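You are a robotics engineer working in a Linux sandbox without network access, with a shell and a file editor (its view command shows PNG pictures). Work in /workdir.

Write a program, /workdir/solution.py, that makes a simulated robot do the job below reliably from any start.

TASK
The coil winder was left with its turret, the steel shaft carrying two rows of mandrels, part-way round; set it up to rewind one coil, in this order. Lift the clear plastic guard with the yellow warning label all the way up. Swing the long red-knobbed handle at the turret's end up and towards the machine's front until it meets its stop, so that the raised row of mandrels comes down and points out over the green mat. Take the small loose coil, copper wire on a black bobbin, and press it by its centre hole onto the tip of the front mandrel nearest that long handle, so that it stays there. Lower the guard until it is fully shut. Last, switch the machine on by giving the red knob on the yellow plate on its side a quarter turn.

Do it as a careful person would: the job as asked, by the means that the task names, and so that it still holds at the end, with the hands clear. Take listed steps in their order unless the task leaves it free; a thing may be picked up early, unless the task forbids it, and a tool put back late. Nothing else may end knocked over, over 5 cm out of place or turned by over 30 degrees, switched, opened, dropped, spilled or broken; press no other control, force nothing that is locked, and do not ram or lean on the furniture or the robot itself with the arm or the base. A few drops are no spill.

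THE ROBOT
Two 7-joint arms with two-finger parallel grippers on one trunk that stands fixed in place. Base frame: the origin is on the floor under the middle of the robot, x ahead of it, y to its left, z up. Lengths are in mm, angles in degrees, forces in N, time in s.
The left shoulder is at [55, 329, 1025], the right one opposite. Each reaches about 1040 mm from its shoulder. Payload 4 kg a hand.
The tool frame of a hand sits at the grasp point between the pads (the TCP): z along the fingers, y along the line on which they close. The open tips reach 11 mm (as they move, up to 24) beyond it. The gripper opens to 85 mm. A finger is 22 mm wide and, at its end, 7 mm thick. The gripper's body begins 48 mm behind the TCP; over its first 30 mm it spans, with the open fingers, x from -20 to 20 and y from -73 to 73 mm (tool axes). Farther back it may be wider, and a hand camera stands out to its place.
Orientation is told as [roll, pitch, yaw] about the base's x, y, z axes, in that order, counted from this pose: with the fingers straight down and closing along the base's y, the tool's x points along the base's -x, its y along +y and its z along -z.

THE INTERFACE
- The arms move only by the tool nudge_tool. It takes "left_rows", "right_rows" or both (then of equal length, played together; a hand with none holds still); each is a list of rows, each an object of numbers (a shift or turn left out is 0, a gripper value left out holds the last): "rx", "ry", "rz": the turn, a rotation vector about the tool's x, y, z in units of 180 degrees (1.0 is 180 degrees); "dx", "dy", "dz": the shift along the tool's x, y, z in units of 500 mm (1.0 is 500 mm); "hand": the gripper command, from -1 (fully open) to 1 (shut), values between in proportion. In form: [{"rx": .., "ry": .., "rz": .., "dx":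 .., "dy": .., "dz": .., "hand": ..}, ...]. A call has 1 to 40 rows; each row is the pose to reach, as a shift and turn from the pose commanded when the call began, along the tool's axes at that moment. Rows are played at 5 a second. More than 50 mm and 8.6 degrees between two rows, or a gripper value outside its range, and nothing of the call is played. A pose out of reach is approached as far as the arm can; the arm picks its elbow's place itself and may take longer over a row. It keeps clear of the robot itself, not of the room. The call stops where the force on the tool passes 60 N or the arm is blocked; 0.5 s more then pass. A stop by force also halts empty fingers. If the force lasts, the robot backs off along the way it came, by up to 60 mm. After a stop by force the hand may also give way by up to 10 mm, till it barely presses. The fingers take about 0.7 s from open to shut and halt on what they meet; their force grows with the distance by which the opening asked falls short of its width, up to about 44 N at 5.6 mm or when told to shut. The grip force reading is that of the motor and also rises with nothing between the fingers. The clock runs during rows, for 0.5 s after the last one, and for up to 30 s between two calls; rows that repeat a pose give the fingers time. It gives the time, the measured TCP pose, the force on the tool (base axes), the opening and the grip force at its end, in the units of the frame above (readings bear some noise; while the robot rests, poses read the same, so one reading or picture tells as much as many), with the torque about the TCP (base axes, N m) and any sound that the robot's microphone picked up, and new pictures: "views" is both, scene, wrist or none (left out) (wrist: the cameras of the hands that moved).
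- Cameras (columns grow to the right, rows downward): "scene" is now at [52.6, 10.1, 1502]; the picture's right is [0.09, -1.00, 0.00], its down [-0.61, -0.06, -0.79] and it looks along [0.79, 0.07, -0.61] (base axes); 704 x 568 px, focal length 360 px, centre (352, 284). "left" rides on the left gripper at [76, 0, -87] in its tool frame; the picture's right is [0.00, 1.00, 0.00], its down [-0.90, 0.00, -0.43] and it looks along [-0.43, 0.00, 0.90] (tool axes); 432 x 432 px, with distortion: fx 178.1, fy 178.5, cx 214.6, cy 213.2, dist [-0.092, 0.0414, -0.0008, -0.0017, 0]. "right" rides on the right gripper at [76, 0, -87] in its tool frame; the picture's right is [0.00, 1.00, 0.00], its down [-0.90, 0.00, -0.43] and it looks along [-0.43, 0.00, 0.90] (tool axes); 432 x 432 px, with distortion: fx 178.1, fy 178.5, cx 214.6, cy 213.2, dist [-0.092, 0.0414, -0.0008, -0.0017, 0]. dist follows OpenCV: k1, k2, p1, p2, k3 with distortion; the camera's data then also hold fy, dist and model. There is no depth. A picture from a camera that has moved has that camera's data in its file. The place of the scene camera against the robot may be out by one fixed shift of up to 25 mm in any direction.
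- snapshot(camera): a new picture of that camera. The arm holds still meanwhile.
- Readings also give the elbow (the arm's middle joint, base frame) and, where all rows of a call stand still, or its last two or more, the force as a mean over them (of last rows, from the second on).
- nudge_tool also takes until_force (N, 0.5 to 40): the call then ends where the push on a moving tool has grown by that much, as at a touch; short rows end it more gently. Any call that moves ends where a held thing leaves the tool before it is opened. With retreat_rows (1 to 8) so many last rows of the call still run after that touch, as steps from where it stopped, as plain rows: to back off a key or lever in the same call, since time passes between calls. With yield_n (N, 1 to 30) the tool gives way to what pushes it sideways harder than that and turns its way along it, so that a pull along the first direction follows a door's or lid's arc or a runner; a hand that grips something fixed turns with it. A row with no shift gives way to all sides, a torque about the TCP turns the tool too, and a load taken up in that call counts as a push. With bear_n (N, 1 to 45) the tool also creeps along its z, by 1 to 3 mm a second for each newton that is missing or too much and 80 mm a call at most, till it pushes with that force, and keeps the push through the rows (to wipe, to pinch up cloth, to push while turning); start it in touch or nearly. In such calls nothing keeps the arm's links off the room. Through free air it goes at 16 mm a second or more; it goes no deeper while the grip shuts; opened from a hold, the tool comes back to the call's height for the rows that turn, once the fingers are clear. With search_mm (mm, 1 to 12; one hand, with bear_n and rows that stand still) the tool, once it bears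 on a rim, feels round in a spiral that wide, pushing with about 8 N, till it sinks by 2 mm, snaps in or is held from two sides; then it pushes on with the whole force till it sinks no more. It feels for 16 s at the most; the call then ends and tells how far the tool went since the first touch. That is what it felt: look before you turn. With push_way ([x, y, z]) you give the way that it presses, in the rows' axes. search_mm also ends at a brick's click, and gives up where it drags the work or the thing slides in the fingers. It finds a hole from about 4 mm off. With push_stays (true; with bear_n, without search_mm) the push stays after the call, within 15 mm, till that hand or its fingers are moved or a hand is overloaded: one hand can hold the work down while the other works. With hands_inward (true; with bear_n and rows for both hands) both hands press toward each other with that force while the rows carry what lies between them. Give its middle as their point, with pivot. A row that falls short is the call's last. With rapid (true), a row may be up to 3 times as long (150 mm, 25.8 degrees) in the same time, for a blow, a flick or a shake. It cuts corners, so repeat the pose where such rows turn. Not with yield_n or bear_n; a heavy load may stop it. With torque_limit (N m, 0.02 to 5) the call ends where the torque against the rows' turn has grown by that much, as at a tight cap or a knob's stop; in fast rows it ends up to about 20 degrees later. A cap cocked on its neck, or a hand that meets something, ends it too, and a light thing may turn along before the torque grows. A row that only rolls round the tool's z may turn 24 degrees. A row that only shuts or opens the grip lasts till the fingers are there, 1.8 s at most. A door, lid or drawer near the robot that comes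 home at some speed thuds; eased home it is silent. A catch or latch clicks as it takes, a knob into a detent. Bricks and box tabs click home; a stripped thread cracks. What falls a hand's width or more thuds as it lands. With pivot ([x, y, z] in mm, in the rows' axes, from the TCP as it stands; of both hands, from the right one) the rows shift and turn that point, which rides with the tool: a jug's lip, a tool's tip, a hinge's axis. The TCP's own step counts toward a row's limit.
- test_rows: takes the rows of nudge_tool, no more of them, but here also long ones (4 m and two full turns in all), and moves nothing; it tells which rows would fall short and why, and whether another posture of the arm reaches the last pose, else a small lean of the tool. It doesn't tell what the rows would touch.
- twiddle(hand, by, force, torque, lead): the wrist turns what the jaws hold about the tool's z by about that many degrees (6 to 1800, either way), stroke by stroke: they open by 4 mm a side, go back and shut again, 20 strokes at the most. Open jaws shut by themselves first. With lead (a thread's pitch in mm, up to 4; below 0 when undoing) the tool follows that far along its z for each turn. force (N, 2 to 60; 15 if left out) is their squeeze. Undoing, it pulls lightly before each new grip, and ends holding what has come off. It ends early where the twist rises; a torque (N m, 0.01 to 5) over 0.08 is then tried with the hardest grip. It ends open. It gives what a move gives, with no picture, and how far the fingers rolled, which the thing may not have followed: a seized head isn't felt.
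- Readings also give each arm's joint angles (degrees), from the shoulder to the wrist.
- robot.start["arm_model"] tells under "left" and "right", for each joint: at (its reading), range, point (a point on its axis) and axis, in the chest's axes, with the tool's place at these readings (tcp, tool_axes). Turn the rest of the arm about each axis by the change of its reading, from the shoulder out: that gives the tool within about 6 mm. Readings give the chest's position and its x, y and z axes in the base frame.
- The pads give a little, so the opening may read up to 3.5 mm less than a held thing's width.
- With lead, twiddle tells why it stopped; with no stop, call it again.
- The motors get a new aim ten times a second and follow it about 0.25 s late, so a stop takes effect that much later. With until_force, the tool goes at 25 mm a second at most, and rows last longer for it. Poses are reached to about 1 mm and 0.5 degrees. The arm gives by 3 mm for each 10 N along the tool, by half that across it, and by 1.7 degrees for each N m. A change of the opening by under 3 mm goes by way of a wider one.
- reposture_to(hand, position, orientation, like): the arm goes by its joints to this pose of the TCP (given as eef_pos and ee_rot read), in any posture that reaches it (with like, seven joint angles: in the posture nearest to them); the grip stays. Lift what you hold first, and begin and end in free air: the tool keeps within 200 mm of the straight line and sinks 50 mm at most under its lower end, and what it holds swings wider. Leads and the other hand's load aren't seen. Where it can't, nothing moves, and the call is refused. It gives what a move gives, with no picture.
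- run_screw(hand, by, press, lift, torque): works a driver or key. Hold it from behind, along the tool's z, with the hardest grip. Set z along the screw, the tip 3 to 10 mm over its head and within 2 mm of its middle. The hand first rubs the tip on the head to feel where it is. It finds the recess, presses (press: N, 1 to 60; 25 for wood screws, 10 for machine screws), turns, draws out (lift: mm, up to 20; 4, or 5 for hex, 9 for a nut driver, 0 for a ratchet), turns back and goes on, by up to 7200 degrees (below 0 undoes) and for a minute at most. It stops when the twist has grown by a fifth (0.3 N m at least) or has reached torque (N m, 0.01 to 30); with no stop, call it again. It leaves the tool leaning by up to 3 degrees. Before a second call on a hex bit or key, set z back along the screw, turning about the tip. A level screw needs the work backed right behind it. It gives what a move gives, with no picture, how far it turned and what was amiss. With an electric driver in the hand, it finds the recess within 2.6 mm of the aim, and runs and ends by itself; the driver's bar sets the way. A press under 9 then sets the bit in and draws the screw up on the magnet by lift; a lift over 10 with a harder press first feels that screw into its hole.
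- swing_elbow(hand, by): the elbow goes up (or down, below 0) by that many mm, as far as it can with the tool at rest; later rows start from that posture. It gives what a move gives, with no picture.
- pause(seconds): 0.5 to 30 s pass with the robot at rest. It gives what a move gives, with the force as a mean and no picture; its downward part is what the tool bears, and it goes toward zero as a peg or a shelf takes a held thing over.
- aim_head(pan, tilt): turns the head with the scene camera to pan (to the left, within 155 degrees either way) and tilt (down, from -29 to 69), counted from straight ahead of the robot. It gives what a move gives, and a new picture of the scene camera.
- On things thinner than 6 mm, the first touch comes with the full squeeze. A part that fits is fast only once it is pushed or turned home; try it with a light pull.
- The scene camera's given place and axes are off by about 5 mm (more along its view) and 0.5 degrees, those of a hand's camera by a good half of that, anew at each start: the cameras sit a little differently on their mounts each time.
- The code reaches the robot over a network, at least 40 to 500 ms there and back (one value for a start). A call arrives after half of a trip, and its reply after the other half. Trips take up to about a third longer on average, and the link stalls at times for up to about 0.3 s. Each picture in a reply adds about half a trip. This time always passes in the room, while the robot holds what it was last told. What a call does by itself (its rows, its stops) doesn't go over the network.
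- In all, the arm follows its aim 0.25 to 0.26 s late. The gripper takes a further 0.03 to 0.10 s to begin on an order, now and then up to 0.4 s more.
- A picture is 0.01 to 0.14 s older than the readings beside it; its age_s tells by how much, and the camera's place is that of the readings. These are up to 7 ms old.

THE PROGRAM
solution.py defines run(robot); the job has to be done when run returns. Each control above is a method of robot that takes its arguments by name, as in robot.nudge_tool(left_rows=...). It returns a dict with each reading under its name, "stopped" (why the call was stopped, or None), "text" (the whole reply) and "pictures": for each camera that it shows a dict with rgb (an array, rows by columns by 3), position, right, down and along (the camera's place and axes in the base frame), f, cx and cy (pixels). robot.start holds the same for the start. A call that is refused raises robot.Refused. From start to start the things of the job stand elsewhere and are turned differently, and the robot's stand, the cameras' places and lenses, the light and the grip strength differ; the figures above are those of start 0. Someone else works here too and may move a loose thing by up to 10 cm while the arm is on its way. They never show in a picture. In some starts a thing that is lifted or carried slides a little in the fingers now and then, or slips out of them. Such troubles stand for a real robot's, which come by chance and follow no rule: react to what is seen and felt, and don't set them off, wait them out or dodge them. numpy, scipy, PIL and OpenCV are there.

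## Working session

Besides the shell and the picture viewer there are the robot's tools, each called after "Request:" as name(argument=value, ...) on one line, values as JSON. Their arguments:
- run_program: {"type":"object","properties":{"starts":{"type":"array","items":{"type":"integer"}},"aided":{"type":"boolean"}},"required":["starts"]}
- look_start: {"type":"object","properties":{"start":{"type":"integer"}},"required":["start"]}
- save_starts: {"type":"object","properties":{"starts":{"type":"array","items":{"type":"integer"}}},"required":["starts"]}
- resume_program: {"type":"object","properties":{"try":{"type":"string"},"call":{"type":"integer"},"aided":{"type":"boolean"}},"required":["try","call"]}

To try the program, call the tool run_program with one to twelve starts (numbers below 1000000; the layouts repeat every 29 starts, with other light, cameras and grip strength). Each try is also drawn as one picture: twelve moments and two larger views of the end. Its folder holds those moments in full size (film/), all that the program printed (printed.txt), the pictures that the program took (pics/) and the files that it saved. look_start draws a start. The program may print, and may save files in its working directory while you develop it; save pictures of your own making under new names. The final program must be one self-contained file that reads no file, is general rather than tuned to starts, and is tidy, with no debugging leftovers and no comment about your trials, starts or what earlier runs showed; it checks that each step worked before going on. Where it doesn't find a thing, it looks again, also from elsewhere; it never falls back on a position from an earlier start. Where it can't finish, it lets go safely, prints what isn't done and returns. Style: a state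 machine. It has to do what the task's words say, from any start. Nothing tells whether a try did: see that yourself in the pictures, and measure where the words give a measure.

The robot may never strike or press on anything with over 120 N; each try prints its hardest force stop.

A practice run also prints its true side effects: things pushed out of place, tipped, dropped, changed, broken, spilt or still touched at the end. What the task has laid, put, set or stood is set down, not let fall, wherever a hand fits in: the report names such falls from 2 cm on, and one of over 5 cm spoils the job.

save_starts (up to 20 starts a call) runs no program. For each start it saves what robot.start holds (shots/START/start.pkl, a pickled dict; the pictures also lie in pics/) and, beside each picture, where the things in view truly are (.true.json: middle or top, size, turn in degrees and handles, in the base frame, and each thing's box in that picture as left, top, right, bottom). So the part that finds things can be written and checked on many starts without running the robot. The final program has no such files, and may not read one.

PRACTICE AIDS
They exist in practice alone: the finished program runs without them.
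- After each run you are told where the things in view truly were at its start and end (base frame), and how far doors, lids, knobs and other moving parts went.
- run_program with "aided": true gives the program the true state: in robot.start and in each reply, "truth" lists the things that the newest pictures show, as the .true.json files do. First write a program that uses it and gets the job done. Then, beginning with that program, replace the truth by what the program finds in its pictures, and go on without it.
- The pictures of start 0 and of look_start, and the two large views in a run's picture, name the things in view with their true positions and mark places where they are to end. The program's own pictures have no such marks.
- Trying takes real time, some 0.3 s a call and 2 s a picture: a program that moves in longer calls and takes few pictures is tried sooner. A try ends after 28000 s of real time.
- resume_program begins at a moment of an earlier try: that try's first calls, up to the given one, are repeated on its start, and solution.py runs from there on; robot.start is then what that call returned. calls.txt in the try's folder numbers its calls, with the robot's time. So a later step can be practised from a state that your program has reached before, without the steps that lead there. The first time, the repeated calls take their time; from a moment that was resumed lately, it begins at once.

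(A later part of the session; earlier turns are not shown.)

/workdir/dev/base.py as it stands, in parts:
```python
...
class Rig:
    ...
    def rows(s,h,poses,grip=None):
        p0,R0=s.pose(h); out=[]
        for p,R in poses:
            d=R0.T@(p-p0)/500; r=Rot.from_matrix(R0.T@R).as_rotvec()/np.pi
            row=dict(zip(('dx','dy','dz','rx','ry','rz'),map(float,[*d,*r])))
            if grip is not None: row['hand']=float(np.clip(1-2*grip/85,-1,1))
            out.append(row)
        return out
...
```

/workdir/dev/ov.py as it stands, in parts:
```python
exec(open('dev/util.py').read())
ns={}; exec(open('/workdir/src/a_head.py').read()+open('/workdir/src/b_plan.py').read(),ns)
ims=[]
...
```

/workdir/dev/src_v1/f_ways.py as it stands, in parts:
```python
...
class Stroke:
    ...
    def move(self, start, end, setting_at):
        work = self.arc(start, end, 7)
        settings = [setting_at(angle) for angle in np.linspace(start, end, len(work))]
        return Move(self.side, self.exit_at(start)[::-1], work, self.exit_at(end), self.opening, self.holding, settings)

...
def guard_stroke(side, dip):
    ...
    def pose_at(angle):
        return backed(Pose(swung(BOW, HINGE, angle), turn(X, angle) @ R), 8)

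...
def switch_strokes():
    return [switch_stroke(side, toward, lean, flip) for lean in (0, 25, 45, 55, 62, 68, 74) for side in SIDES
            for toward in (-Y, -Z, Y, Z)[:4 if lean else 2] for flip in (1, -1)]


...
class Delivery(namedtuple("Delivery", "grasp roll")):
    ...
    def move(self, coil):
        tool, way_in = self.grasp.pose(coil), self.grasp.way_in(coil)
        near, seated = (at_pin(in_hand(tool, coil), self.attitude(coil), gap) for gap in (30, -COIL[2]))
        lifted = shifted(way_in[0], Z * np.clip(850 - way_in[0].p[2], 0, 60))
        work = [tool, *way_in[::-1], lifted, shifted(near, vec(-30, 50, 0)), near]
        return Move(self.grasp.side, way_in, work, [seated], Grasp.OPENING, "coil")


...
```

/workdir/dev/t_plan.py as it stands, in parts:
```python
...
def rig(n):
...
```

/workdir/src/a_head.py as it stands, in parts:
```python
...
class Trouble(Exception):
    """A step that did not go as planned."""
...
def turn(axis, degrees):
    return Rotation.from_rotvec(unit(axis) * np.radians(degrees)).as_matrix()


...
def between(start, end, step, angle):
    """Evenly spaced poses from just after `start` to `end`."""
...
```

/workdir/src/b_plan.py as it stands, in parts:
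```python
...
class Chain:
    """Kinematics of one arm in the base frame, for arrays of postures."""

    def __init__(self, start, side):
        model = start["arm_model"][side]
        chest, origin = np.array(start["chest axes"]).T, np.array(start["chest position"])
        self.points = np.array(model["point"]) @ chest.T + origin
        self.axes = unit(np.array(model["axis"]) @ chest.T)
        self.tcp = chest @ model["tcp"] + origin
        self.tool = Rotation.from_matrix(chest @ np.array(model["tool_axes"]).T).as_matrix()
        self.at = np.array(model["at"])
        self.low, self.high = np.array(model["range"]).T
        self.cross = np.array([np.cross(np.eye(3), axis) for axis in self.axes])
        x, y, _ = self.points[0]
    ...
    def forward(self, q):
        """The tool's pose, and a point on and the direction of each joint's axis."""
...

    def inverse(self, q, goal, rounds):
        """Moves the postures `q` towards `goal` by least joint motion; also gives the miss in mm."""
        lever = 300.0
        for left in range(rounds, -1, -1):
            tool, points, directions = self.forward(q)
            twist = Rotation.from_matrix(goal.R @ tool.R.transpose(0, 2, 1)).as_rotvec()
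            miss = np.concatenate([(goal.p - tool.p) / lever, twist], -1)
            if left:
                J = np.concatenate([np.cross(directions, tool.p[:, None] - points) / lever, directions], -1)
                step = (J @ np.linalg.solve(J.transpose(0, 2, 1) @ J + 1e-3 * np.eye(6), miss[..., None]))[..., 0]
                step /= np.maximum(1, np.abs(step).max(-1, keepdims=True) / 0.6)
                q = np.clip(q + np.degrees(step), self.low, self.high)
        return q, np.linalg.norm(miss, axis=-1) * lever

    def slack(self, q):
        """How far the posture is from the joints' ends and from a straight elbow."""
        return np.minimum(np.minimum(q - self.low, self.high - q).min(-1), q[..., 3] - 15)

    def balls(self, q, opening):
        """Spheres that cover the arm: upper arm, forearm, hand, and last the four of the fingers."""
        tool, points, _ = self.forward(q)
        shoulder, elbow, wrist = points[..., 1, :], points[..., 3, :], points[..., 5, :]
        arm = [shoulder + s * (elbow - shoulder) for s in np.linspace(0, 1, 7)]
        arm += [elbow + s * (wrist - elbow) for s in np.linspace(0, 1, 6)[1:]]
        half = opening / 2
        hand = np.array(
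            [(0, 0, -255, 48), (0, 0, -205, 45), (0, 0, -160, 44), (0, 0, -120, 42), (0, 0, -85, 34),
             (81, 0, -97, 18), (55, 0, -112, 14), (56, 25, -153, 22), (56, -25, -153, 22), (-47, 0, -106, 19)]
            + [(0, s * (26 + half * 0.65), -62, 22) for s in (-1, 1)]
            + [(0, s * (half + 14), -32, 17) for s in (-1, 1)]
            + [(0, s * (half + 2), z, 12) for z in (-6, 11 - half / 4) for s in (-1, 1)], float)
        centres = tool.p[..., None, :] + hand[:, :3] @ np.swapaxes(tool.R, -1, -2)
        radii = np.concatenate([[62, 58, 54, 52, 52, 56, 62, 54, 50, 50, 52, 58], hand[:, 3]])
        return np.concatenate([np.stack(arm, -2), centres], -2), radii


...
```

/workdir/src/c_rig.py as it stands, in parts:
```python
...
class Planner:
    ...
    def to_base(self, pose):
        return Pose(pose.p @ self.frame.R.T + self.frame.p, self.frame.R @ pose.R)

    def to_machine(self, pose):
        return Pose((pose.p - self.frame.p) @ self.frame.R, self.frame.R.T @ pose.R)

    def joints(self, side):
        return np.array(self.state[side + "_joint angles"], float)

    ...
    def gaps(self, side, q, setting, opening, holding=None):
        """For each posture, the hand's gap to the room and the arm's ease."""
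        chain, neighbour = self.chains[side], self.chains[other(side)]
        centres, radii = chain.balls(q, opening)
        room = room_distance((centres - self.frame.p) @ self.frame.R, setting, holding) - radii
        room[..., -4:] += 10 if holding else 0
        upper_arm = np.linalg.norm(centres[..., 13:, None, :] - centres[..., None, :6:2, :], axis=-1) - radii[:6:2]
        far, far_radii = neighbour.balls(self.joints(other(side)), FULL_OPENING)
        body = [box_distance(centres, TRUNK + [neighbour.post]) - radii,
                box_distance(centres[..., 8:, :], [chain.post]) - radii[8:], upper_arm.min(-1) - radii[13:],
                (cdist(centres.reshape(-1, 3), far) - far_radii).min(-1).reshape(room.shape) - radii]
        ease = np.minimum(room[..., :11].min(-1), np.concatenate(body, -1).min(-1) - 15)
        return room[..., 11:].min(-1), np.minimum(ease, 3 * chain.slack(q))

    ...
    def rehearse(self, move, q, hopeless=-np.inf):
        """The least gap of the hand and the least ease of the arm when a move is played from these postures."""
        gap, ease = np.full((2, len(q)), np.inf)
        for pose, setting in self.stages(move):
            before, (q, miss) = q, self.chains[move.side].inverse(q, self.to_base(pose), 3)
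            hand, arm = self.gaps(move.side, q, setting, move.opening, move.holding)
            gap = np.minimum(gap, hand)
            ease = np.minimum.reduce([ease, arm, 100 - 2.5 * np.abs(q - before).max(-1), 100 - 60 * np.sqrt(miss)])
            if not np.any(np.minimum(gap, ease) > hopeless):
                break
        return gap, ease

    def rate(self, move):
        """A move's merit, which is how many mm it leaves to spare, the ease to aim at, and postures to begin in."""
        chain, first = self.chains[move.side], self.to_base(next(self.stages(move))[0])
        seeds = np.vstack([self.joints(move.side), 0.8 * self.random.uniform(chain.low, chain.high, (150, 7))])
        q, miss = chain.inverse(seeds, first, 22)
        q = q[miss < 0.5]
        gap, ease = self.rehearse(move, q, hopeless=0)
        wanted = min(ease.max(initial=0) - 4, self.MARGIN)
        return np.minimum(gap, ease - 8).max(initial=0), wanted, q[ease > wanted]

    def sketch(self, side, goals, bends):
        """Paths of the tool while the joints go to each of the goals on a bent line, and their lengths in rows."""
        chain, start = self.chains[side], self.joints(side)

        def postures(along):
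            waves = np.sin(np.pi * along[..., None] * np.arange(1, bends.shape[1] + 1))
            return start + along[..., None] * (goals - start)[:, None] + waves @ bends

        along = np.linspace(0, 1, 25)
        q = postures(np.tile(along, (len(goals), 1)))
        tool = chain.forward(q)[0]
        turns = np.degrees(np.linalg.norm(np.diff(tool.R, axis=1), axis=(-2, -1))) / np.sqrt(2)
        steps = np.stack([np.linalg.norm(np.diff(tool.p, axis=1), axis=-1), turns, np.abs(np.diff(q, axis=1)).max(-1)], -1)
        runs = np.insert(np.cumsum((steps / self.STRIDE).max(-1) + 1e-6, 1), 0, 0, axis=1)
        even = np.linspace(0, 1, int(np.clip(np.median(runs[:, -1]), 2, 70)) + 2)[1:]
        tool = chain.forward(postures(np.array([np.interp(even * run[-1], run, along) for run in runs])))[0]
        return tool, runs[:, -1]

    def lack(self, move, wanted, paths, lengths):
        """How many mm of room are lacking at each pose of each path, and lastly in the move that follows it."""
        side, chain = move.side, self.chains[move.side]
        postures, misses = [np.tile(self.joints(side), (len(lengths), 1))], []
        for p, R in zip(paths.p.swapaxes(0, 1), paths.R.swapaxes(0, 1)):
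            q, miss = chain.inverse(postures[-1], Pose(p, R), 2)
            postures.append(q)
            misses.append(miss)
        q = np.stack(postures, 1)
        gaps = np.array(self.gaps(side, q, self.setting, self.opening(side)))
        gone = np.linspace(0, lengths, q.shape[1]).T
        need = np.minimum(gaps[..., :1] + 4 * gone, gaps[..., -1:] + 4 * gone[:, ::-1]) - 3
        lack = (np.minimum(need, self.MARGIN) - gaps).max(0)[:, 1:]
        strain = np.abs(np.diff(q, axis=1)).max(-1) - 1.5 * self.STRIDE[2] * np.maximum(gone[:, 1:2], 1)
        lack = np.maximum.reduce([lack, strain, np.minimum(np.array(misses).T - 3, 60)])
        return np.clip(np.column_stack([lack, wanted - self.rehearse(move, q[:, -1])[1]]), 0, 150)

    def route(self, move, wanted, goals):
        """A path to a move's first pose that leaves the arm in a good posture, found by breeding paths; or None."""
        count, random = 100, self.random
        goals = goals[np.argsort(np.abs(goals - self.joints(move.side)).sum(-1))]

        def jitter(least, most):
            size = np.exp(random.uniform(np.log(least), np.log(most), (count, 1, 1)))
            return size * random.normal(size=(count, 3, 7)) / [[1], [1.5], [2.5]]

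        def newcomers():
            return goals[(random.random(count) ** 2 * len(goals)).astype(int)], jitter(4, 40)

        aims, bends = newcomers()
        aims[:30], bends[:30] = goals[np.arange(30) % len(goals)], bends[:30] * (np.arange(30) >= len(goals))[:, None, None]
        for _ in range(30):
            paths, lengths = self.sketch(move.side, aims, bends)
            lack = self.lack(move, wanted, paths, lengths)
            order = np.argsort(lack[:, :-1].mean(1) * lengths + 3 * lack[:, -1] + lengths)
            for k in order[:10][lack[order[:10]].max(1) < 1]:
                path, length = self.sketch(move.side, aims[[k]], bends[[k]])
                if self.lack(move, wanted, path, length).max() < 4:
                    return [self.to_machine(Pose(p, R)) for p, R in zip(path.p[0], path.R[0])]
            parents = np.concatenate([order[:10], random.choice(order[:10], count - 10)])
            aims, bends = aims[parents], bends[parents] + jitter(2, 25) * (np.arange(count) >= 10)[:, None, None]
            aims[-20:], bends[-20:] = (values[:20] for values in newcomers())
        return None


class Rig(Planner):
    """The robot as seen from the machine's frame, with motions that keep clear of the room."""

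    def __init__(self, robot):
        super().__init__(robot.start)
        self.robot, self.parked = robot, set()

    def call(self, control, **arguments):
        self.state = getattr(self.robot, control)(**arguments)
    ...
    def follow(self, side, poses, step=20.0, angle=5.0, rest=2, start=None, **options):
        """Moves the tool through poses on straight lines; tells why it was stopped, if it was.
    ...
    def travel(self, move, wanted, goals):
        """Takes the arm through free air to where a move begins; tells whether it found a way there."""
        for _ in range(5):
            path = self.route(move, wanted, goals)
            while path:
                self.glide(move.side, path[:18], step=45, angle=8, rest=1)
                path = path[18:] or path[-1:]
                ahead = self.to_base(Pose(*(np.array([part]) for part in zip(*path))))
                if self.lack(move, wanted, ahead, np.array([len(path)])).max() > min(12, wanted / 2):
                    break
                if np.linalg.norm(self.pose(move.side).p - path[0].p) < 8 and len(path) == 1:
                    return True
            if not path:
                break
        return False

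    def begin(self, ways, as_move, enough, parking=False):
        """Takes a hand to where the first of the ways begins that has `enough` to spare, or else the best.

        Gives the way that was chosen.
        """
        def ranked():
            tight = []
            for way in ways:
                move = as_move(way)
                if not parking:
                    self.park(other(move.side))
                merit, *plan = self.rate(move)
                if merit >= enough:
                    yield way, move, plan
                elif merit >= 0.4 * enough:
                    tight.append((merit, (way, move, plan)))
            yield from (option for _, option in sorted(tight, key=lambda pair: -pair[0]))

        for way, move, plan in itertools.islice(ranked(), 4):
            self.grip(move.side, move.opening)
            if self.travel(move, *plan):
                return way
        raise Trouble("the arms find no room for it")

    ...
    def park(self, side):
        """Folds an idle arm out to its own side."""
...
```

```bash
cd /workdir && python3 - <<'E'
s=open('src/b_plan.py').read()
old=s[s.index("    def inverse("):s.index("    def balls(")]
new='''    def jacobian(self, q):
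        """The tool's pose, and how each joint moves it (in units of LEVER) and turns it."""
        tool, points, directions = self.forward(q)
        return tool, np.concatenate([np.cross(directions, tool.p[..., None, :] - points) / self.LEVER, directions], -1)

    def inverse(self, q, goal, rounds):
        """Moves the postures `q` towards `goal` by least joint motion; also gives the miss in mm."""
        for left in range(rounds, -1, -1):
            tool, J = self.jacobian(q)
            twist = Rotation.from_matrix(goal.R @ tool.R.swapaxes(1, 2)).as_rotvec()
            miss = np.concatenate([(goal.p - tool.p) / self.LEVER, twist], -1)
            if left:
                step = (J @ np.linalg.solve(J.swapaxes(1, 2) @ J + 1e-3 * np.eye(6), miss[..., None]))[..., 0]
                step /= np.maximum(1, np.abs(step).max(-1, keepdims=True) / 0.6)
                q = np.clip(q + np.degrees(step), self.low, self.high)
        return q, np.linalg.norm(miss, axis=-1) * self.LEVER

    def freedom(self, q):
        """How far the posture is from the joints' ends and from postures that jam, scaled to compare with mm."""
        J = self.jacobian(q)[1]
        ends = np.minimum(q - self.low, self.high - q) * [2.5, 3, 2.5, 7, 2.5, 3, 2.5]
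        return np.minimum(ends.min(-1), 65 * np.sqrt(np.abs(np.linalg.det(J.swapaxes(-1, -2) @ J))))

'''
s=s.replace(old,new).replace('''for arrays of postures."""

''','''for arrays of postures."""

    LEVER = 300.0

''')
open('src/b_plan.py','w').write(s)
s=open('src/c_rig.py').read()
s=s.replace("3 * chain.slack(q)","chain.freedom(q)").replace("np.minimum(gap, ease - 8)","np.minimum(gap, ease)")
s=s.replace('''    def sketch(self, side, goals, bends):
        """Paths of the tool while the joints go to each of the goals on a bent line, and their lengths in rows."""''','''    def sketch(self, side, goals, bends, density=1.0):
        """Paths of the tool while the joints go to each of the goals on a bent line, and their lengths in rows."""''')
s=s.replace("int(np.clip(np.median(runs[:, -1]), 2, 70)) + 2)[1:]","int(density * np.median(runs[:, -1])) + 3)[1:]")
s=s.replace('''            paths, lengths = self.sketch(move.side, aims, bends)
''','''            paths, lengths = self.sketch(move.side, aims, bends, density=0.9)
''')
s=s.replace('''                path, length = self.sketch(move.side, aims[[k]], bends[[k]])
                if self.lack(move, wanted, path, length).max() < 4:
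                    return [self.to_machine(Pose(p, R)) for p, R in zip(path.p[0], path.R[0])]
''','''                tool = self.sketch(move.side, aims[[k]], bends[[k]])[0]
                path = [self.to_machine(Pose(p, R)) for p, R in zip(tool.p[0], tool.R[0])]
                if self.leads_well(move, wanted, path, tolerance=4):
                    return path
''')
s=s.replace('''    def route(self, move''','''    def leads_well(self, move, wanted, path, tolerance):
        """Whether a path from the present posture, followed in small steps, lacks less room than `tolerance`."""
        here = self.to_machine(self.chains[move.side].forward(self.joints(move.side))[0])
        poses = [pose for start, end in zip([here] + path, path) for pose in between(start, end, 18, 3.6)]
        fine = self.to_base(Pose(*(np.array([part]) for part in zip(*poses))))
        return self.lack(move, wanted, fine, vec(len(path))).max() < tolerance

    def route(self, move''')
old=s[s.index("        for _ in range(5):\n            path = self.route"):s.index("    def begin(")]
new='''        for _ in range(5):
            path = self.route(move, wanted, goals)
            if path is None:
                break
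            for first in range(0, len(path), 15):
                if self.follow(move.side, path[first:first + 15], step=45, angle=8, rest=1):
                    raise Trouble(f"the arm was stopped on its way: {self.state['stopped']}")
                if not self.leads_well(move, wanted, path[first + 15:] or path[-1:], tolerance=min(12, wanted / 2)):
                    break
            else:
                return True
        return False

'''
s=s.replace(old,new)
open('src/c_rig.py','w').write(s)
s=open('src/f_ways.py').read()
s=s.replace("(0, 25, 45, 55, 62, 68, 74)","(0, 25, 45, 55, 61, 65, 68)").replace("turn(X, angle) @ R), 8)","turn(X, angle) @ R), 7)")
open('src/f_ways.py','w').write(s)
E
export OMP_NUM_THREADS=1 OPENBLAS_NUM_THREADS=1; (timeout 550 python3 -W ignore dev/t_plan.py 0 1 2 10 > /tmp/a.txt 2>&1 &  timeout 550 python3 -W ignore dev/t_plan.py 11 5 15 13 > /tmp/b.txt 2>&1; wait); cat /tmp/a.txt /tmp/b.txt
```

```text
-- 0 [rows 21 routes 1 gen 1 least [83. 62.] 1s] [rows 52 routes 1 gen 1 least [291.  31.] 1s] [  3. -27.  55.  99.  39.  71. 144.] [ 29. -44.  49.  99.  61.  93. 124.]
guard right 0 [rows 40 routes 1 gen 1 least [67. 53.] 2s] gap 7 ease 34 q [ 25.  10. -11.  92.  47.  42. 119.] park [rows 82 routes 1 gen 6 least [37. 44.] 3s]
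turret left 0 [rows 66 routes 1 gen 1 least [45. 37.] 1s] gap 87 ease 50 q [  48.   13.  -22.  116. -110.  -42.  -10.] park [rows 36 routes 1 gen 1 least [49. 51.] 1s]
guard right 0 [rows 98 routes 1 gen 6 least [38. 37.] 6s] gap 7 ease 35 q [  12.   28.   64.  113.   62. -105.   24.] park [rows 35 routes 1 gen 1 least [39. 38.] 1s]
switch left 24 [rows 66 routes 1 gen 2 least [35. 41.] 3s] gap 30 ease 26 q [ 78.  60.  28. 113. -17. -74.  70.] park [rows 66 routes 1 gen 6 least [36. 29.] 3s]
-- 1 [rows 21 routes 1 gen 1 least [83. 62.] 0s] [rows 52 routes 1 gen 1 least [324.  32.] 1s] [  3. -27.  55.  99.  39.  71. 144.] [ 29. -44.  49.  99.  61.  93. 124.]
guard right 0 [rows 41 routes 1 gen 1 least [72. 58.] 2s] gap 7 ease 34 q [ 22.  16. -12.  85.  45.  41. 124.] park [rows 84 routes 1 gen 3 least [39. 43.] 2s]
turret left 0 [rows 72 routes 1 gen 2 least [30. 34.] 2s] gap 87 ease 48 q [ 10.  31. -71. 111. -94. -63. -12.] park [rows 37 routes 1 gen 1 least [46. 48.] 1s]
guard right 0 [rows 29 routes 1 gen 1 least [51. 50.] 2s] gap 7 ease 65 q [ -70.   78. -111.  103. -104.  -11. -101.] park [rows 42 routes 1 gen 1 least [79. 56.] 1s]
switch left 0 [rows 109 routes 1 gen 3 least [31. 43.] 3s] gap 27 ease 44 q [ 84.  72.  20.  63.  85.  68. -45.] park [rows 77 routes 1 gen 3 least [44. 40.] 2s]
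-- 2 [rows 30 routes 1 gen 1 least [58. 37.] 1s] [rows 52 routes 1 gen 1 least [258.  31.] 1s] [  4. -27.  55.  99.  40.  71. 144.] [ -2. -50.  44.  99.  67. 105. 118.]
guard right 0 [rows 47 routes 1 gen 1 least [73. 38.] 2s] gap 7 ease 34 q [ 23.  15. -22.  87.  54.  49. 111.] park [rows 64 routes 1 gen 8 least [32. 32.] 5s]
turret left 0 [rows 53 routes 1 gen 2 least [48. 31.] 2s] gap 87 ease 41 q [  68.    6.    7.  124. -113.  -33.   -6.] park [rows 35 routes 1 gen 1 least [49. 64.] 1s]
guard right 0 [rows 62 routes 1 gen 13 least [37. 33.] 10s] gap 7 ease 33 q [ -75.   66. -105.  115.    5.   -7.  140.] park [rows 47 routes 1 gen 1 least [51. 78.] 1s]
switch left 0 [rows 99 routes 1 gen 4 least [35. 20.] 4s] gap 27 ease 20 q [ 81.  65.   5.  79.  96.  80. -55.] park [rows 78 routes 1 gen 6 least [35. 21.] 3s]
-- 10 [rows 48 routes 1 gen 1 least [17. 72.] 1s] [rows 22 routes 1 gen 1 least [314.  58.] 0s] [-149.   43. -126.   96.   62.   91.  126.] [  9. -44.  50.  98.  61.  93. 125.]
guard right 0 [rows 24 routes 1 gen 1 least [66. 73.] 2s] gap 7 ease 40 q [ 27. -15.   8. 116.  55.  64.  97.] park [rows 23 routes 1 gen 1 least [31. 93.] 0s]
turret left 0 [rows 53 routes 1 gen 1 least [48. 65.] 1s] gap 87 ease 49 q [  43.   25.  -32.  102.   63.   19. -147.] park [rows 48 routes 1 gen 1 least [49. 37.] 1s]
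guard right 0 [rows 28 routes 1 gen 1 least [36. 94.] 1s] gap 7 ease 40 q [ 20. -79.  52. 131.  12.  17. 122.] park [rows 44 routes 1 gen 1 least [56. 64.] 1s]
switch !!! the arms find no room for it
-- 11 [rows 30 routes 1 gen 1 least [58. 37.] 1s] [rows 52 routes 1 gen 1 least [294.  32.] 1s] [  2. -26.  55.  99.  38.  70. 146.] [ -2. -50.  44.  99.  67. 105. 118.]
guard right 0 [rows 47 routes 1 gen 1 least [65. 37.] 2s] gap 7 ease 41 q [ 26.  20. -14.  79.  50.  47. 118.] park [rows 64 routes 1 gen 8 least [59. 32.] 5s]
turret left 0 [rows 67 routes 1 gen 2 least [48. 34.] 2s] gap 87 ease 42 q [  30.   11.  -28.  119. -107.  -34.   -5.] park [rows 45 routes 1 gen 2 least [43. 40.] 1s]
guard right 0 [rows 60 routes 1 gen 5 least [39. 32.] 5s] gap 7 ease 40 q [ -68.   68. -102.  107.   -3.   -5.  150.] park [rows 46 routes 1 gen 1 least [50. 68.] 1s]
switch left 0 [rows 93 routes 1 gen 3 least [35. 31.] 3s] gap 27 ease 62 q [ 79.  67.  10.  76.  96.  73. -54.] park [rows 62 routes 1 gen 2 least [37. 50.] 1s]
-- 5 [rows 61 routes 1 gen 11 least [92. 34.] 4s] [rows 55 routes 1 gen 1 least [229.  -6.] 1s] [-15. -18.  51.  99.  25.  63. 158.] [-79. -15.  51.  98.  21.  61. 161.]
guard right 0 [rows 66 routes 1 gen 2 least [52. 35.] 3s] gap 7 ease 65 q [ 11.  27. -55.  79.  73.  67. 101.] park [rows 23 routes 2 gen 33 least [37. 40.] 15s]
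turret left 0 [rows 74 routes 1 gen 2 least [31. 33.] 2s] gap 87 ease 32 q [  52.    1.   -5.  130. -110.  -30.   -5.] park [rows 35 routes 1 gen 1 least [50. 56.] 1s]
guard right 0 [rows 26 routes 1 gen 1 least [51. 41.] 1s] gap 7 ease 61 q [-72.  47. -90. 118.  48. -25.  84.] park [rows 56 routes 1 gen 1 least [43. 36.] 1s]
switch left 0 [rows 88 routes 1 gen 6 least [37. 34.] 6s] gap 27 ease 60 q [ 70.  63. -13.  90. 108.  93. -60.] park [rows 51 routes 1 gen 3 least [34. 32.] 2s]
-- 15 [rows 68 routes 1 gen 13 least [32. 33.] 6s] [rows 54 routes 1 gen 1 least [269.  -7.] 1s] [-18. -17.  50.  99.  23.  62. 159.] [-79. -14.  50.  98.  20.  61. 162.]
guard right 0 [rows 67 routes 1 gen 3 least [45. 33.] 4s] gap 7 ease 46 q [ 13.  31. -49.  72.  72.  64. 107.] park [rows 23 routes 2 gen 31 least [33. 47.] 18s]
turret left 0 [rows 55 routes 1 gen 2 least [31. 33.] 2s] gap 87 ease 33 q [-16.  21. -80. 124. -95. -47.  -9.] park [rows 35 routes 1 gen 1 least [49. 52.] 1s]
guard right 0 [rows 23 routes 1 gen 1 least [48. 37.] 2s] gap 7 ease 41 q [-65.  55. -91. 110.  41. -17.  97.] park [rows 55 routes 1 gen 1 least [57. 40.] 1s]
switch left 0 [rows 89 routes 1 gen 2 least [32. 57.] 3s] gap 27 ease 83 q [ 67.  63.  -8.  87. 110.  87. -60.] park [rows 53 routes 1 gen 3 least [39. 58.] 2s]
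-- 13 [rows 56 routes 1 gen 7 least [14. 33.] 2s] [rows 52 routes 1 gen 1 least [311.  16.] 1s] [-12. -19.  52.  99.  27.  64. 156.] [-25. -21.  55.  99.  31.  66. 152.]
guard right 0 [rows 54 routes 1 gen 2 least [56. 57.] 2s] gap 7 ease 35 q [ 22. -29.  13. 122.  54.  61. 109.] park [rows 20 routes 1 gen 1 least [36. 98.] 0s]
turret left 0 [rows 64 routes 1 gen 1 least [43. 33.] 1s] gap 87 ease 50 q [ 40.  44. -67.  93. -90. -52.  15.] park [rows 51 routes 1 gen 1 least [50. 39.] 1s]
guard right 0 [rows 20 routes 1 gen 1 least [37. 99.] 1s] gap 7 ease 35 q [ 22. -89.  51. 116.  20.  38. 121.] park [rows 15 routes 1 gen 1 least [34. 84.] 0s]
switch right 82 [rows 56 routes 2 gen 35 least [26. 36.] 15s] gap 14 ease 23 q [ 17. -49.  38. 140.  45.  64. 137.] park [rows 21 routes 1 gen 1 least [29. 28.] 0s]
```

```bash
cd /workdir && cat > /tmp/t.py <<'E'
import sys; sys.argv=['x']; __name__='m'
exec(open('/workdir/dev/t_plan.py').read())
np.set_printoptions(precision=0)
for n in (10,13):
  g=rig(n); g.park('right'); g.park('left'); g.setting=Setting(0,0)
  for k,w in enumerate(switch_strokes()):
    mv=w.move(0,90,lambda x:g.setting); m,wa,q=g.rate(mv)
    if m>0:
        gap,e=g.rehearse(mv,q); print(n,k,w.side,'merit',m.round(),gap.max().round(),e.max().round(),'n',len(q)); print(q.round()[:8])
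        l0=g.lack
        def l(m,w,p,L):
            o=l0(m,w,p,L)
            if len(L)>1:
                c=o[:,:-1].mean(1)*L+3*o[:,-1]+L; b=c.argmin(); print(f'({c[b]:.0f} L{L[b]:.0f} max{o[b,:-1].max():.0f}@{o[b,:-1].argmax()} end{o[b,-1]:.0f})',end=' ')
            return o
        g.lack=l; p=g.route(mv,wa,q); g.lack=l0; print('->',p and len(p))
E
python3 -W ignore /tmp/t.py
```

```text
10 82 right merit 14.0 14.0 21.0 n 3
[[-157.   32. -147.  140.   41.   53.  123.]
 [-121.  -41.  -30.  140.  -43.   65. -115.]
 [-156.   33. -147.  141. -139.  -53.  -58.]]
(138 L33 max8@38 end17) (138 L33 max8@28 end17) (114 L40 max5@14 end17) (110 L32 max4@27 end17) (104 L40 max4@35 end17) (97 L39 max5@20 end15) (87 L40 max3@37 end13) (86 L39 max4@38 end13) (85 L39 max3@38 end13) (83 L38 max3@37 end13) (83 L37 max3@37 end13) (82 L37 max3@35 end13) (82 L37 max3@35 end13) (82 L37 max3@38 end13) (82 L36 max2@35 end13) (82 L36 max2@35 end13) (82 L36 max2@35 end13) (80 L37 max2@36 end13) (79 L37 max2@36 end13) (79 L37 max1@35 end13) (77 L35 max3@35 end13) (77 L35 max2@35 end13) (77 L35 max2@36 end13) (76 L35 max1@35 end13) (76 L35 max1@35 end13) (75 L35 max0@34 end13) (76 L35 max0@35 end13) (75 L35 max0@34 end13) (75 L35 max0@34 end13) (75 L35 max0@34 end13) -> None
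10 98 right merit 8.0 8.0 27.0 n 3
[[-125.  -41.  -34.  138.  138.  -67.   63.]
 [  67.   38.  153.  140.  144.  -63.   58.]
 [-117.  -37.  -34.  138.  141.  -62.   56.]]
(142 L51 max20@35 end10) (133 L40 max27@38 end1) (86 L51 max0@0 end11) (78 L47 max11@40 end1) (68 L46 max0@0 end7) (48 L38 max3@38 end1) -> 68
13 66 right merit 17.0 23.0 17.0 n 3
[[-123.  -23.  -17.  142.  -41.   54.  -95.]
 [-127.  -24.  -19.  141.  138.  -55.   86.]
 [-167.   49. -138.  141.   49.   57.  140.]]
(216 L54 max15@26 end25) (215 L54 max15@22 end25) (130 L53 max0@0 end26) (129 L53 max0@0 end25) (123 L53 max0@0 end23) (123 L53 max0@0 end23) (122 L54 max0@0 end23) (110 L53 max0@0 end19) (110 L53 max0@0 end19) (108 L58 max9@46 end10) (108 L58 max9@46 end10) (107 L58 max8@42 end10) (107 L58 max8@42 end10) (107 L58 max9@42 end10) (107 L58 max8@42 end10) (107 L58 max9@42 end10) (107 L58 max9@42 end10) (107 L58 max9@42 end10) (107 L58 max9@42 end10) (107 L58 max9@42 end10) (107 L58 max8@42 end10) (110 L52 max0@0 end19) (110 L51 max0@0 end19) (109 L51 max0@0 end19) (109 L51 max0@0 end19) (109 L51 max0@0 end19) (108 L51 max15@43 end10) (107 L51 max16@42 end10) (108 L51 max10@43 end10) (108 L51 max10@43 end10) -> None
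13 82 right merit 14.0 14.0 27.0 n 3
[[-124.  -23.  -23.  138.  -37.   54. -103.]
 [-137.  -25.  -29.  138.  139.  -59.   84.]
 [  57.   24.  164.  139.  145.  -56.   80.]]
(368 L52 max13@22 end25) (324 L54 max25@17 end25) (132 L57 max6@35 end17) (122 L64 max0@0 end19) (108 L55 max0@0 end18) (108 L55 max0@0 end18) (108 L55 max0@0 end18) (108 L55 max0@0 end18) (106 L54 max0@0 end17) (105 L54 max0@0 end17) (106 L54 max0@0 end17) (105 L54 max0@0 end17) (105 L54 max0@0 end17) (105 L54 max0@0 end17) (104 L53 max0@0 end17) (104 L53 max0@0 end17) (104 L53 max0@0 end17) (104 L53 max0@0 end17) (103 L52 max0@0 end17) (103 L52 max0@0 end17) (103 L52 max0@0 end17) (103 L52 max0@0 end17) (103 L52 max0@0 end17) (103 L52 max0@0 end17) (103 L52 max0@0 end17) (102 L51 max0@0 end17) (102 L51 max0@0 end17) (102 L51 max0@0 end17) (102 L51 max0@0 end17) (102 L51 max0@0 end17) -> None
13 98 right merit 8.0 8.0 33.0 n 5
[[-125.  -22.  -27.  136.  146.  -55.   71.]
 [  46.   26.  154.  137.  144.  -61.   81.]
 [-137.  -24.  -34.  136.  142.  -59.   78.]
 [-163.   43. -132.  135. -136.  -60.  -35.]
 [-133.  -23.  -31.  136.  -37.   58. -104.]]
(536 L28 max44@34 end49) (438 L40 max24@26 end49) (287 L52 max30@17 end29) (142 L44 max8@38 end26) (107 L46 max4@42 end18) (106 L43 max1@8 end21) (98 L41 max0@0 end19) (42 L42 max0@0 end0) -> 43
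```

```bash
cd /workdir && python3 - <<'E'
s=open('src/c_rig.py').read()
old=s[s.index("    def route(self"):s.index("class Rig(")]
new='''    def breed(self, move, wanted, goals):
        """A path to a move's first pose that leaves the arm in a good posture, or None.

        Bent joint lines to the `goals` are tried, and the best are varied further for some generations.
        """
        count, best, random = 100, 8, self.random

        def jitter(least, most):
            size = np.exp(random.uniform(np.log(least), np.log(most), (count, 1, 1)))
            return size * random.normal(size=(count, 3, 7)) / [[1], [1.5], [2.5]]

        aims, bends = random.choice(goals, count), jitter(3, 40)
        for _ in range(8):
            paths, lengths = self.sketch(move.side, aims, bends, density=0.9)
            lack, arrived = self.lack(move, wanted, paths, lengths)
            astray = cdist(arrived, goals).min(1) * (lack[:, -1] > 0)
            order = np.argsort(lengths * (lack[:, :-1].mean(1) + 0.4) + 2 * lack[:, -1] + astray)[:best]
            for k in order[lack[order].max(1) < 2]:
                tool = self.sketch(move.side, aims[[k]], bends[[k]])[0]
                path = [self.to_machine(Pose(p, R)) for p, R in zip(tool.p[0], tool.R[0])]
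                if self.leads_well(move, wanted, path, tolerance=4):
                    return path
            parents = np.concatenate([order, random.choice(order, count - best)])
            aims, bends = aims[parents], bends[parents] + jitter(3, 25) * (np.arange(count) >= best)[:, None, None]
        return None

    def route(self, move, wanted, goals):
        """Breeds paths to all the goals, and failing that to each kind of posture among them in turn."""
        path, kinds = self.breed(move, wanted, goals), 0
        goals = goals[np.argsort(np.abs(goals - self.joints(move.side)).sum(-1))]
        while path is None and len(goals) and kinds < 4:
            alike = np.abs(goals - goals[0]).max(-1) < 60
            path, goals, kinds = self.breed(move, wanted, goals[alike]), goals[~alike], kinds + 1
        return path


'''
s=s.replace(old,new)
s=s.replace('''        """How many mm of room are lacking at each pose of each path, and lastly in the move that follows it."""''','''        """The mm of room that each path lacks at each pose and lastly in the move, and the postures at their ends."""''')
s=s.replace("[1]]), 0, 150)","[1]]), 0, 150), q[:, -1]").replace("vec(len(path))).max()","vec(len(path)))[0].max()")
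s=s.replace("(150, 7))])","(250, 7))])").replace("min(ease.max(initial=0) - 4, self.MARGIN)","min(0.75 * ease.max(initial=0), self.MARGIN)")
open('src/c_rig.py','w').write(s)
E
export OMP_NUM_THREADS=1 OPENBLAS_NUM_THREADS=1; (timeout 550 python3 -W ignore dev/t_plan.py 0 1 2 10 > /tmp/a.txt 2>&1 &  timeout 550 python3 -W ignore dev/t_plan.py 11 5 15 13 > /tmp/b.txt 2>&1; wait); cat /tmp/a.txt /tmp/b.txt
```

```text
-- 0 [rows 22 routes 1 gen 1 least [83. 51.] 1s] [rows 54 routes 1 gen 1 least [288.  36.] 1s] [ 18. -37.  53.  99.  53.  83. 132.] [ 29. -43.  50.  99.  60.  92. 124.]
guard right 0 [rows 39 routes 1 gen 1 least [72. 72.] 2s] gap 7 ease 42 q [ 23.  10. -14.  92.  48.  42. 118.] park [rows 66 routes 1 gen 3 least [41. 52.] 1s]
turret left 0 [rows 63 routes 1 gen 1 least [41. 38.] 1s] gap 87 ease 51 q [  44.   14.  -27.  116. -109.  -44.  -11.] park [rows 36 routes 1 gen 1 least [49. 44.] 0s]
guard right 0 [rows 32 routes 1 gen 1 least [51. 56.] 1s] gap 7 ease 47 q [ -78.   73. -110.  111. -106.   -5. -105.] park [rows 36 routes 1 gen 1 least [67. 37.] 1s]
switch left 8 [rows 80 routes 1 gen 6 least [37. 33.] 4s] gap 30 ease 34 q [ 59.  62. -20.  99. 138.  87. -63.] park [rows 54 routes 1 gen 2 least [43. 39.] 1s]
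-- 1 [rows 22 routes 1 gen 1 least [83. 52.] 0s] [rows 54 routes 1 gen 1 least [321.  36.] 0s] [ 18. -37.  53.  99.  52.  83. 132.] [ 29. -43.  50.  99.  60.  92. 124.]
guard right 0 [rows 41 routes 1 gen 1 least [60. 59.] 2s] gap 7 ease 33 q [ 22.  16. -11.  85.  45.  41. 124.] park [rows 60 routes 1 gen 5 least [33. 34.] 2s]
turret left 0 [rows 109 routes 1 gen 1 least [30. 37.] 1s] gap 87 ease 45 q [  24.   20.  -45.  112. -103.  -47.   -9.] park [rows 45 routes 1 gen 2 least [44. 45.] 1s]
guard right 0 [rows 78 routes 1 gen 8 least [38. 34.] 5s] gap 7 ease 72 q [ -72.   70. -103.  103.    6.    4.  143.] park [rows 34 routes 1 gen 1 least [51. 48.] 1s]
switch left 0 [rows 82 routes 1 gen 5 least [42. 32.] 3s] gap 27 ease 47 q [ 66.  73. -21.  62. 117.  90. -41.] park [rows 84 routes 1 gen 1 least [42. 47.] 1s]
-- 2 [rows 30 routes 1 gen 1 least [40. 33.] 0s] [rows 52 routes 1 gen 1 least [257.  34.] 1s] [ -5. -22.  54.  99.  32.  66. 151.] [ -1. -51.  43.  99.  68. 106. 117.]
guard right 0 [rows 45 routes 1 gen 1 least [71. 33.] 2s] gap 7 ease 32 q [ 29.  15. -15.  87.  52.  48. 113.] park [rows 52 routes 1 gen 5 least [42. 31.] 2s]
turret left 0 [rows 61 routes 1 gen 1 least [37. 40.] 1s] gap 87 ease 43 q [  45.    7.  -19.  123. -110.  -37.   -9.] park [rows 36 routes 1 gen 1 least [48. 42.] 0s]
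guard right 0 [rows 64 routes 1 gen 8 least [28. 36.] 5s] gap 7 ease 38 q [ -75.   64. -103.  115.   24.   -8.  119.] park [rows 45 routes 1 gen 1 least [40. 44.] 1s]
switch left 0 [rows 85 routes 1 gen 5 least [33. 20.] 3s] gap 27 ease 20 q [ 71.  67. -13.  78. 108.  92. -53.] park [rows 56 routes 1 gen 3 least [39. 21.] 1s]
-- 10 [rows 48 routes 1 gen 1 least [13. 80.] 0s] [rows 34 routes 1 gen 1 least [259.  42.] 0s] [-143.   48. -130.   96.   67.   99.  122.] [  5. -41.  52.  98.  58.  88. 128.]
guard right 0 [rows 24 routes 1 gen 1 least [50. 88.] 1s] gap 7 ease 40 q [ 22. -15.   5. 116.  54.  62.  98.] park [rows 68 routes 1 gen 1 least [31. 52.] 1s]
turret left 0 [rows 52 routes 1 gen 1 least [46. 55.] 1s] gap 87 ease 39 q [  39.   26.  -40.  102.   69.   22. -152.] park [rows 52 routes 1 gen 1 least [50. 60.] 1s]
guard right 0 [rows 23 routes 1 gen 1 least [38. 36.] 1s] gap 7 ease 36 q [  21.  -80.   50.  131. -161.  -18.  -65.] park [rows 24 routes 1 gen 1 least [54. 67.] 0s]
switch right 98 [rows 40 routes 2 gen 43 least [25. 26.] 21s] gap 8 ease 21 q [  10.  -29.   25.  139. -150.  -51.  -47.] park [rows 32 routes 1 gen 1 least [26. 31.] 1s]
-- 11 [rows 30 routes 1 gen 1 least [40. 33.] 1s] [rows 52 routes 1 gen 1 least [293.  34.] 1s] [ -5. -22.  54.  99.  32.  66. 151.] [ -1. -51.  43.  99.  68. 106. 117.]
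guard right 0 [rows 46 routes 1 gen 1 least [62. 35.] 2s] gap 7 ease 33 q [ 35.  19.  -2.  80.  43.  44. 122.] park [rows 67 routes 1 gen 5 least [28. 38.] 2s]
turret left 0 [rows 61 routes 1 gen 1 least [40. 34.] 1s] gap 87 ease 44 q [  48.   10.   -8.  119. -110.  -30.   -2.] park [rows 36 routes 1 gen 1 least [48. 36.] 0s]
guard right 0 [rows 100 routes 1 gen 23 least [37. 40.] 14s] gap 7 ease 66 q [ 19.  29.  60. 110.  56. -95.  23.] park [rows 55 routes 1 gen 2 least [41. 53.] 1s]
switch left 0 [rows 93 routes 1 gen 3 least [33. 39.] 3s] gap 27 ease 62 q [ 79.  66.  10.  76.  97.  74. -54.] park [rows 84 routes 1 gen 2 least [41. 31.] 1s]
-- 5 [rows 75 routes 1 gen 4 least [42. 30.] 2s] [rows 23 routes 1 gen 1 least [229.  -3.] 0s] [-150.  -12.  -49.   97.  -19.   61. -161.] [-36. -40.  53.  98.  57.  87. 129.]
guard right 0 [rows 55 routes 1 gen 1 least [33. 31.] 2s] gap 7 ease 40 q [ 18.  23. -41.  80.  66.  61. 104.] park [rows 35 routes 2 gen 42 least [35. 41.] 17s]
turret left 0 [rows 56 routes 1 gen 3 least [35. 32.] 2s] gap 87 ease 30 q [  42.    1.  -15.  129. -110.  -30.   -5.] park [rows 35 routes 1 gen 1 least [48. 35.] 0s]
guard right 0 [rows 30 routes 1 gen 1 least [34. 38.] 1s] gap 7 ease 38 q [-72.  52. -95. 118.  37. -20.  98.] park [rows 62 routes 1 gen 1 least [38. 51.] 1s]
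switch left 0 [rows 101 routes 1 gen 7 least [37. 32.] 5s] gap 27 ease 58 q [ 66.  64. -19.  90. 112.  98. -59.] park [rows 50 routes 1 gen 3 least [39. 37.] 1s]
-- 15 [rows 82 routes 1 gen 7 least [38. 31.] 3s] [rows 31 routes 1 gen 2 least [230.   1.] 1s] [-161.  -15.  -54.   97.  -25.   64. -155.] [-81. -14.  49.  98.  19.  61. 163.]
guard right 0 [rows 55 routes 1 gen 2 least [32. 32.] 2s] gap 7 ease 60 q [ 11.  33. -55.  72.  76.  67. 106.] park [rows 82 routes 1 gen 6 least [33. 32.] 3s]
turret left 0 [rows 85 routes 1 gen 3 least [31. 29.] 2s] gap 87 ease 64 q [-16.  34. -92. 124. -90. -64. -11.] park [rows 43 routes 1 gen 1 least [41. 54.] 0s]
guard right 0 [rows 84 routes 1 gen 10 least [31. 36.] 7s] gap 7 ease 52 q [ 21.  24.  50. 112.  55. -84.  29.] park [rows 101 routes 1 gen 3 least [77. 34.] 2s]
switch left 0 [rows 89 routes 1 gen 2 least [42. 56.] 2s] gap 27 ease 69 q [ 61.  65. -19.  87. 116.  94. -57.] park [rows 51 routes 1 gen 2 least [45. 36.] 1s]
-- 13 [rows 70 routes 1 gen 5 least [16. 36.] 2s] [rows 54 routes 1 gen 1 least [311.  15.] 1s] [ 21. -39.  52.  99.  55.  86. 130.] [-39. -16.  50.  99.  22.  62. 161.]
guard right 0 [rows 84 routes 1 gen 3 least [73. 39.] 3s] gap 7 ease 40 q [  73.  -40.   27.  123. -111.  -97.  -90.] park [rows 43 routes 1 gen 2 least [48. 39.] 1s]
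turret left 0 [rows 67 routes 1 gen 1 least [49. 41.] 1s] gap 87 ease 34 q [  55.   31.  -35.   93.   70.   32. -159.] park [rows 51 routes 1 gen 1 least [48. 51.] 1s]
guard right 0 [rows 38 routes 1 gen 2 least [36. 41.] 2s] gap 7 ease 42 q [  49. -105.   15.  115. -118.  -67. -100.] park [rows 71 routes 1 gen 2 least [33. 46.] 1s]
switch right 82 [rows 28 routes 2 gen 42 least [27. 36.] 20s] gap 14 ease 23 q [ 18. -50.  38. 140.  46.  65. 136.] park [rows 22 routes 1 gen 1 least [29. 30.] 0s]
```

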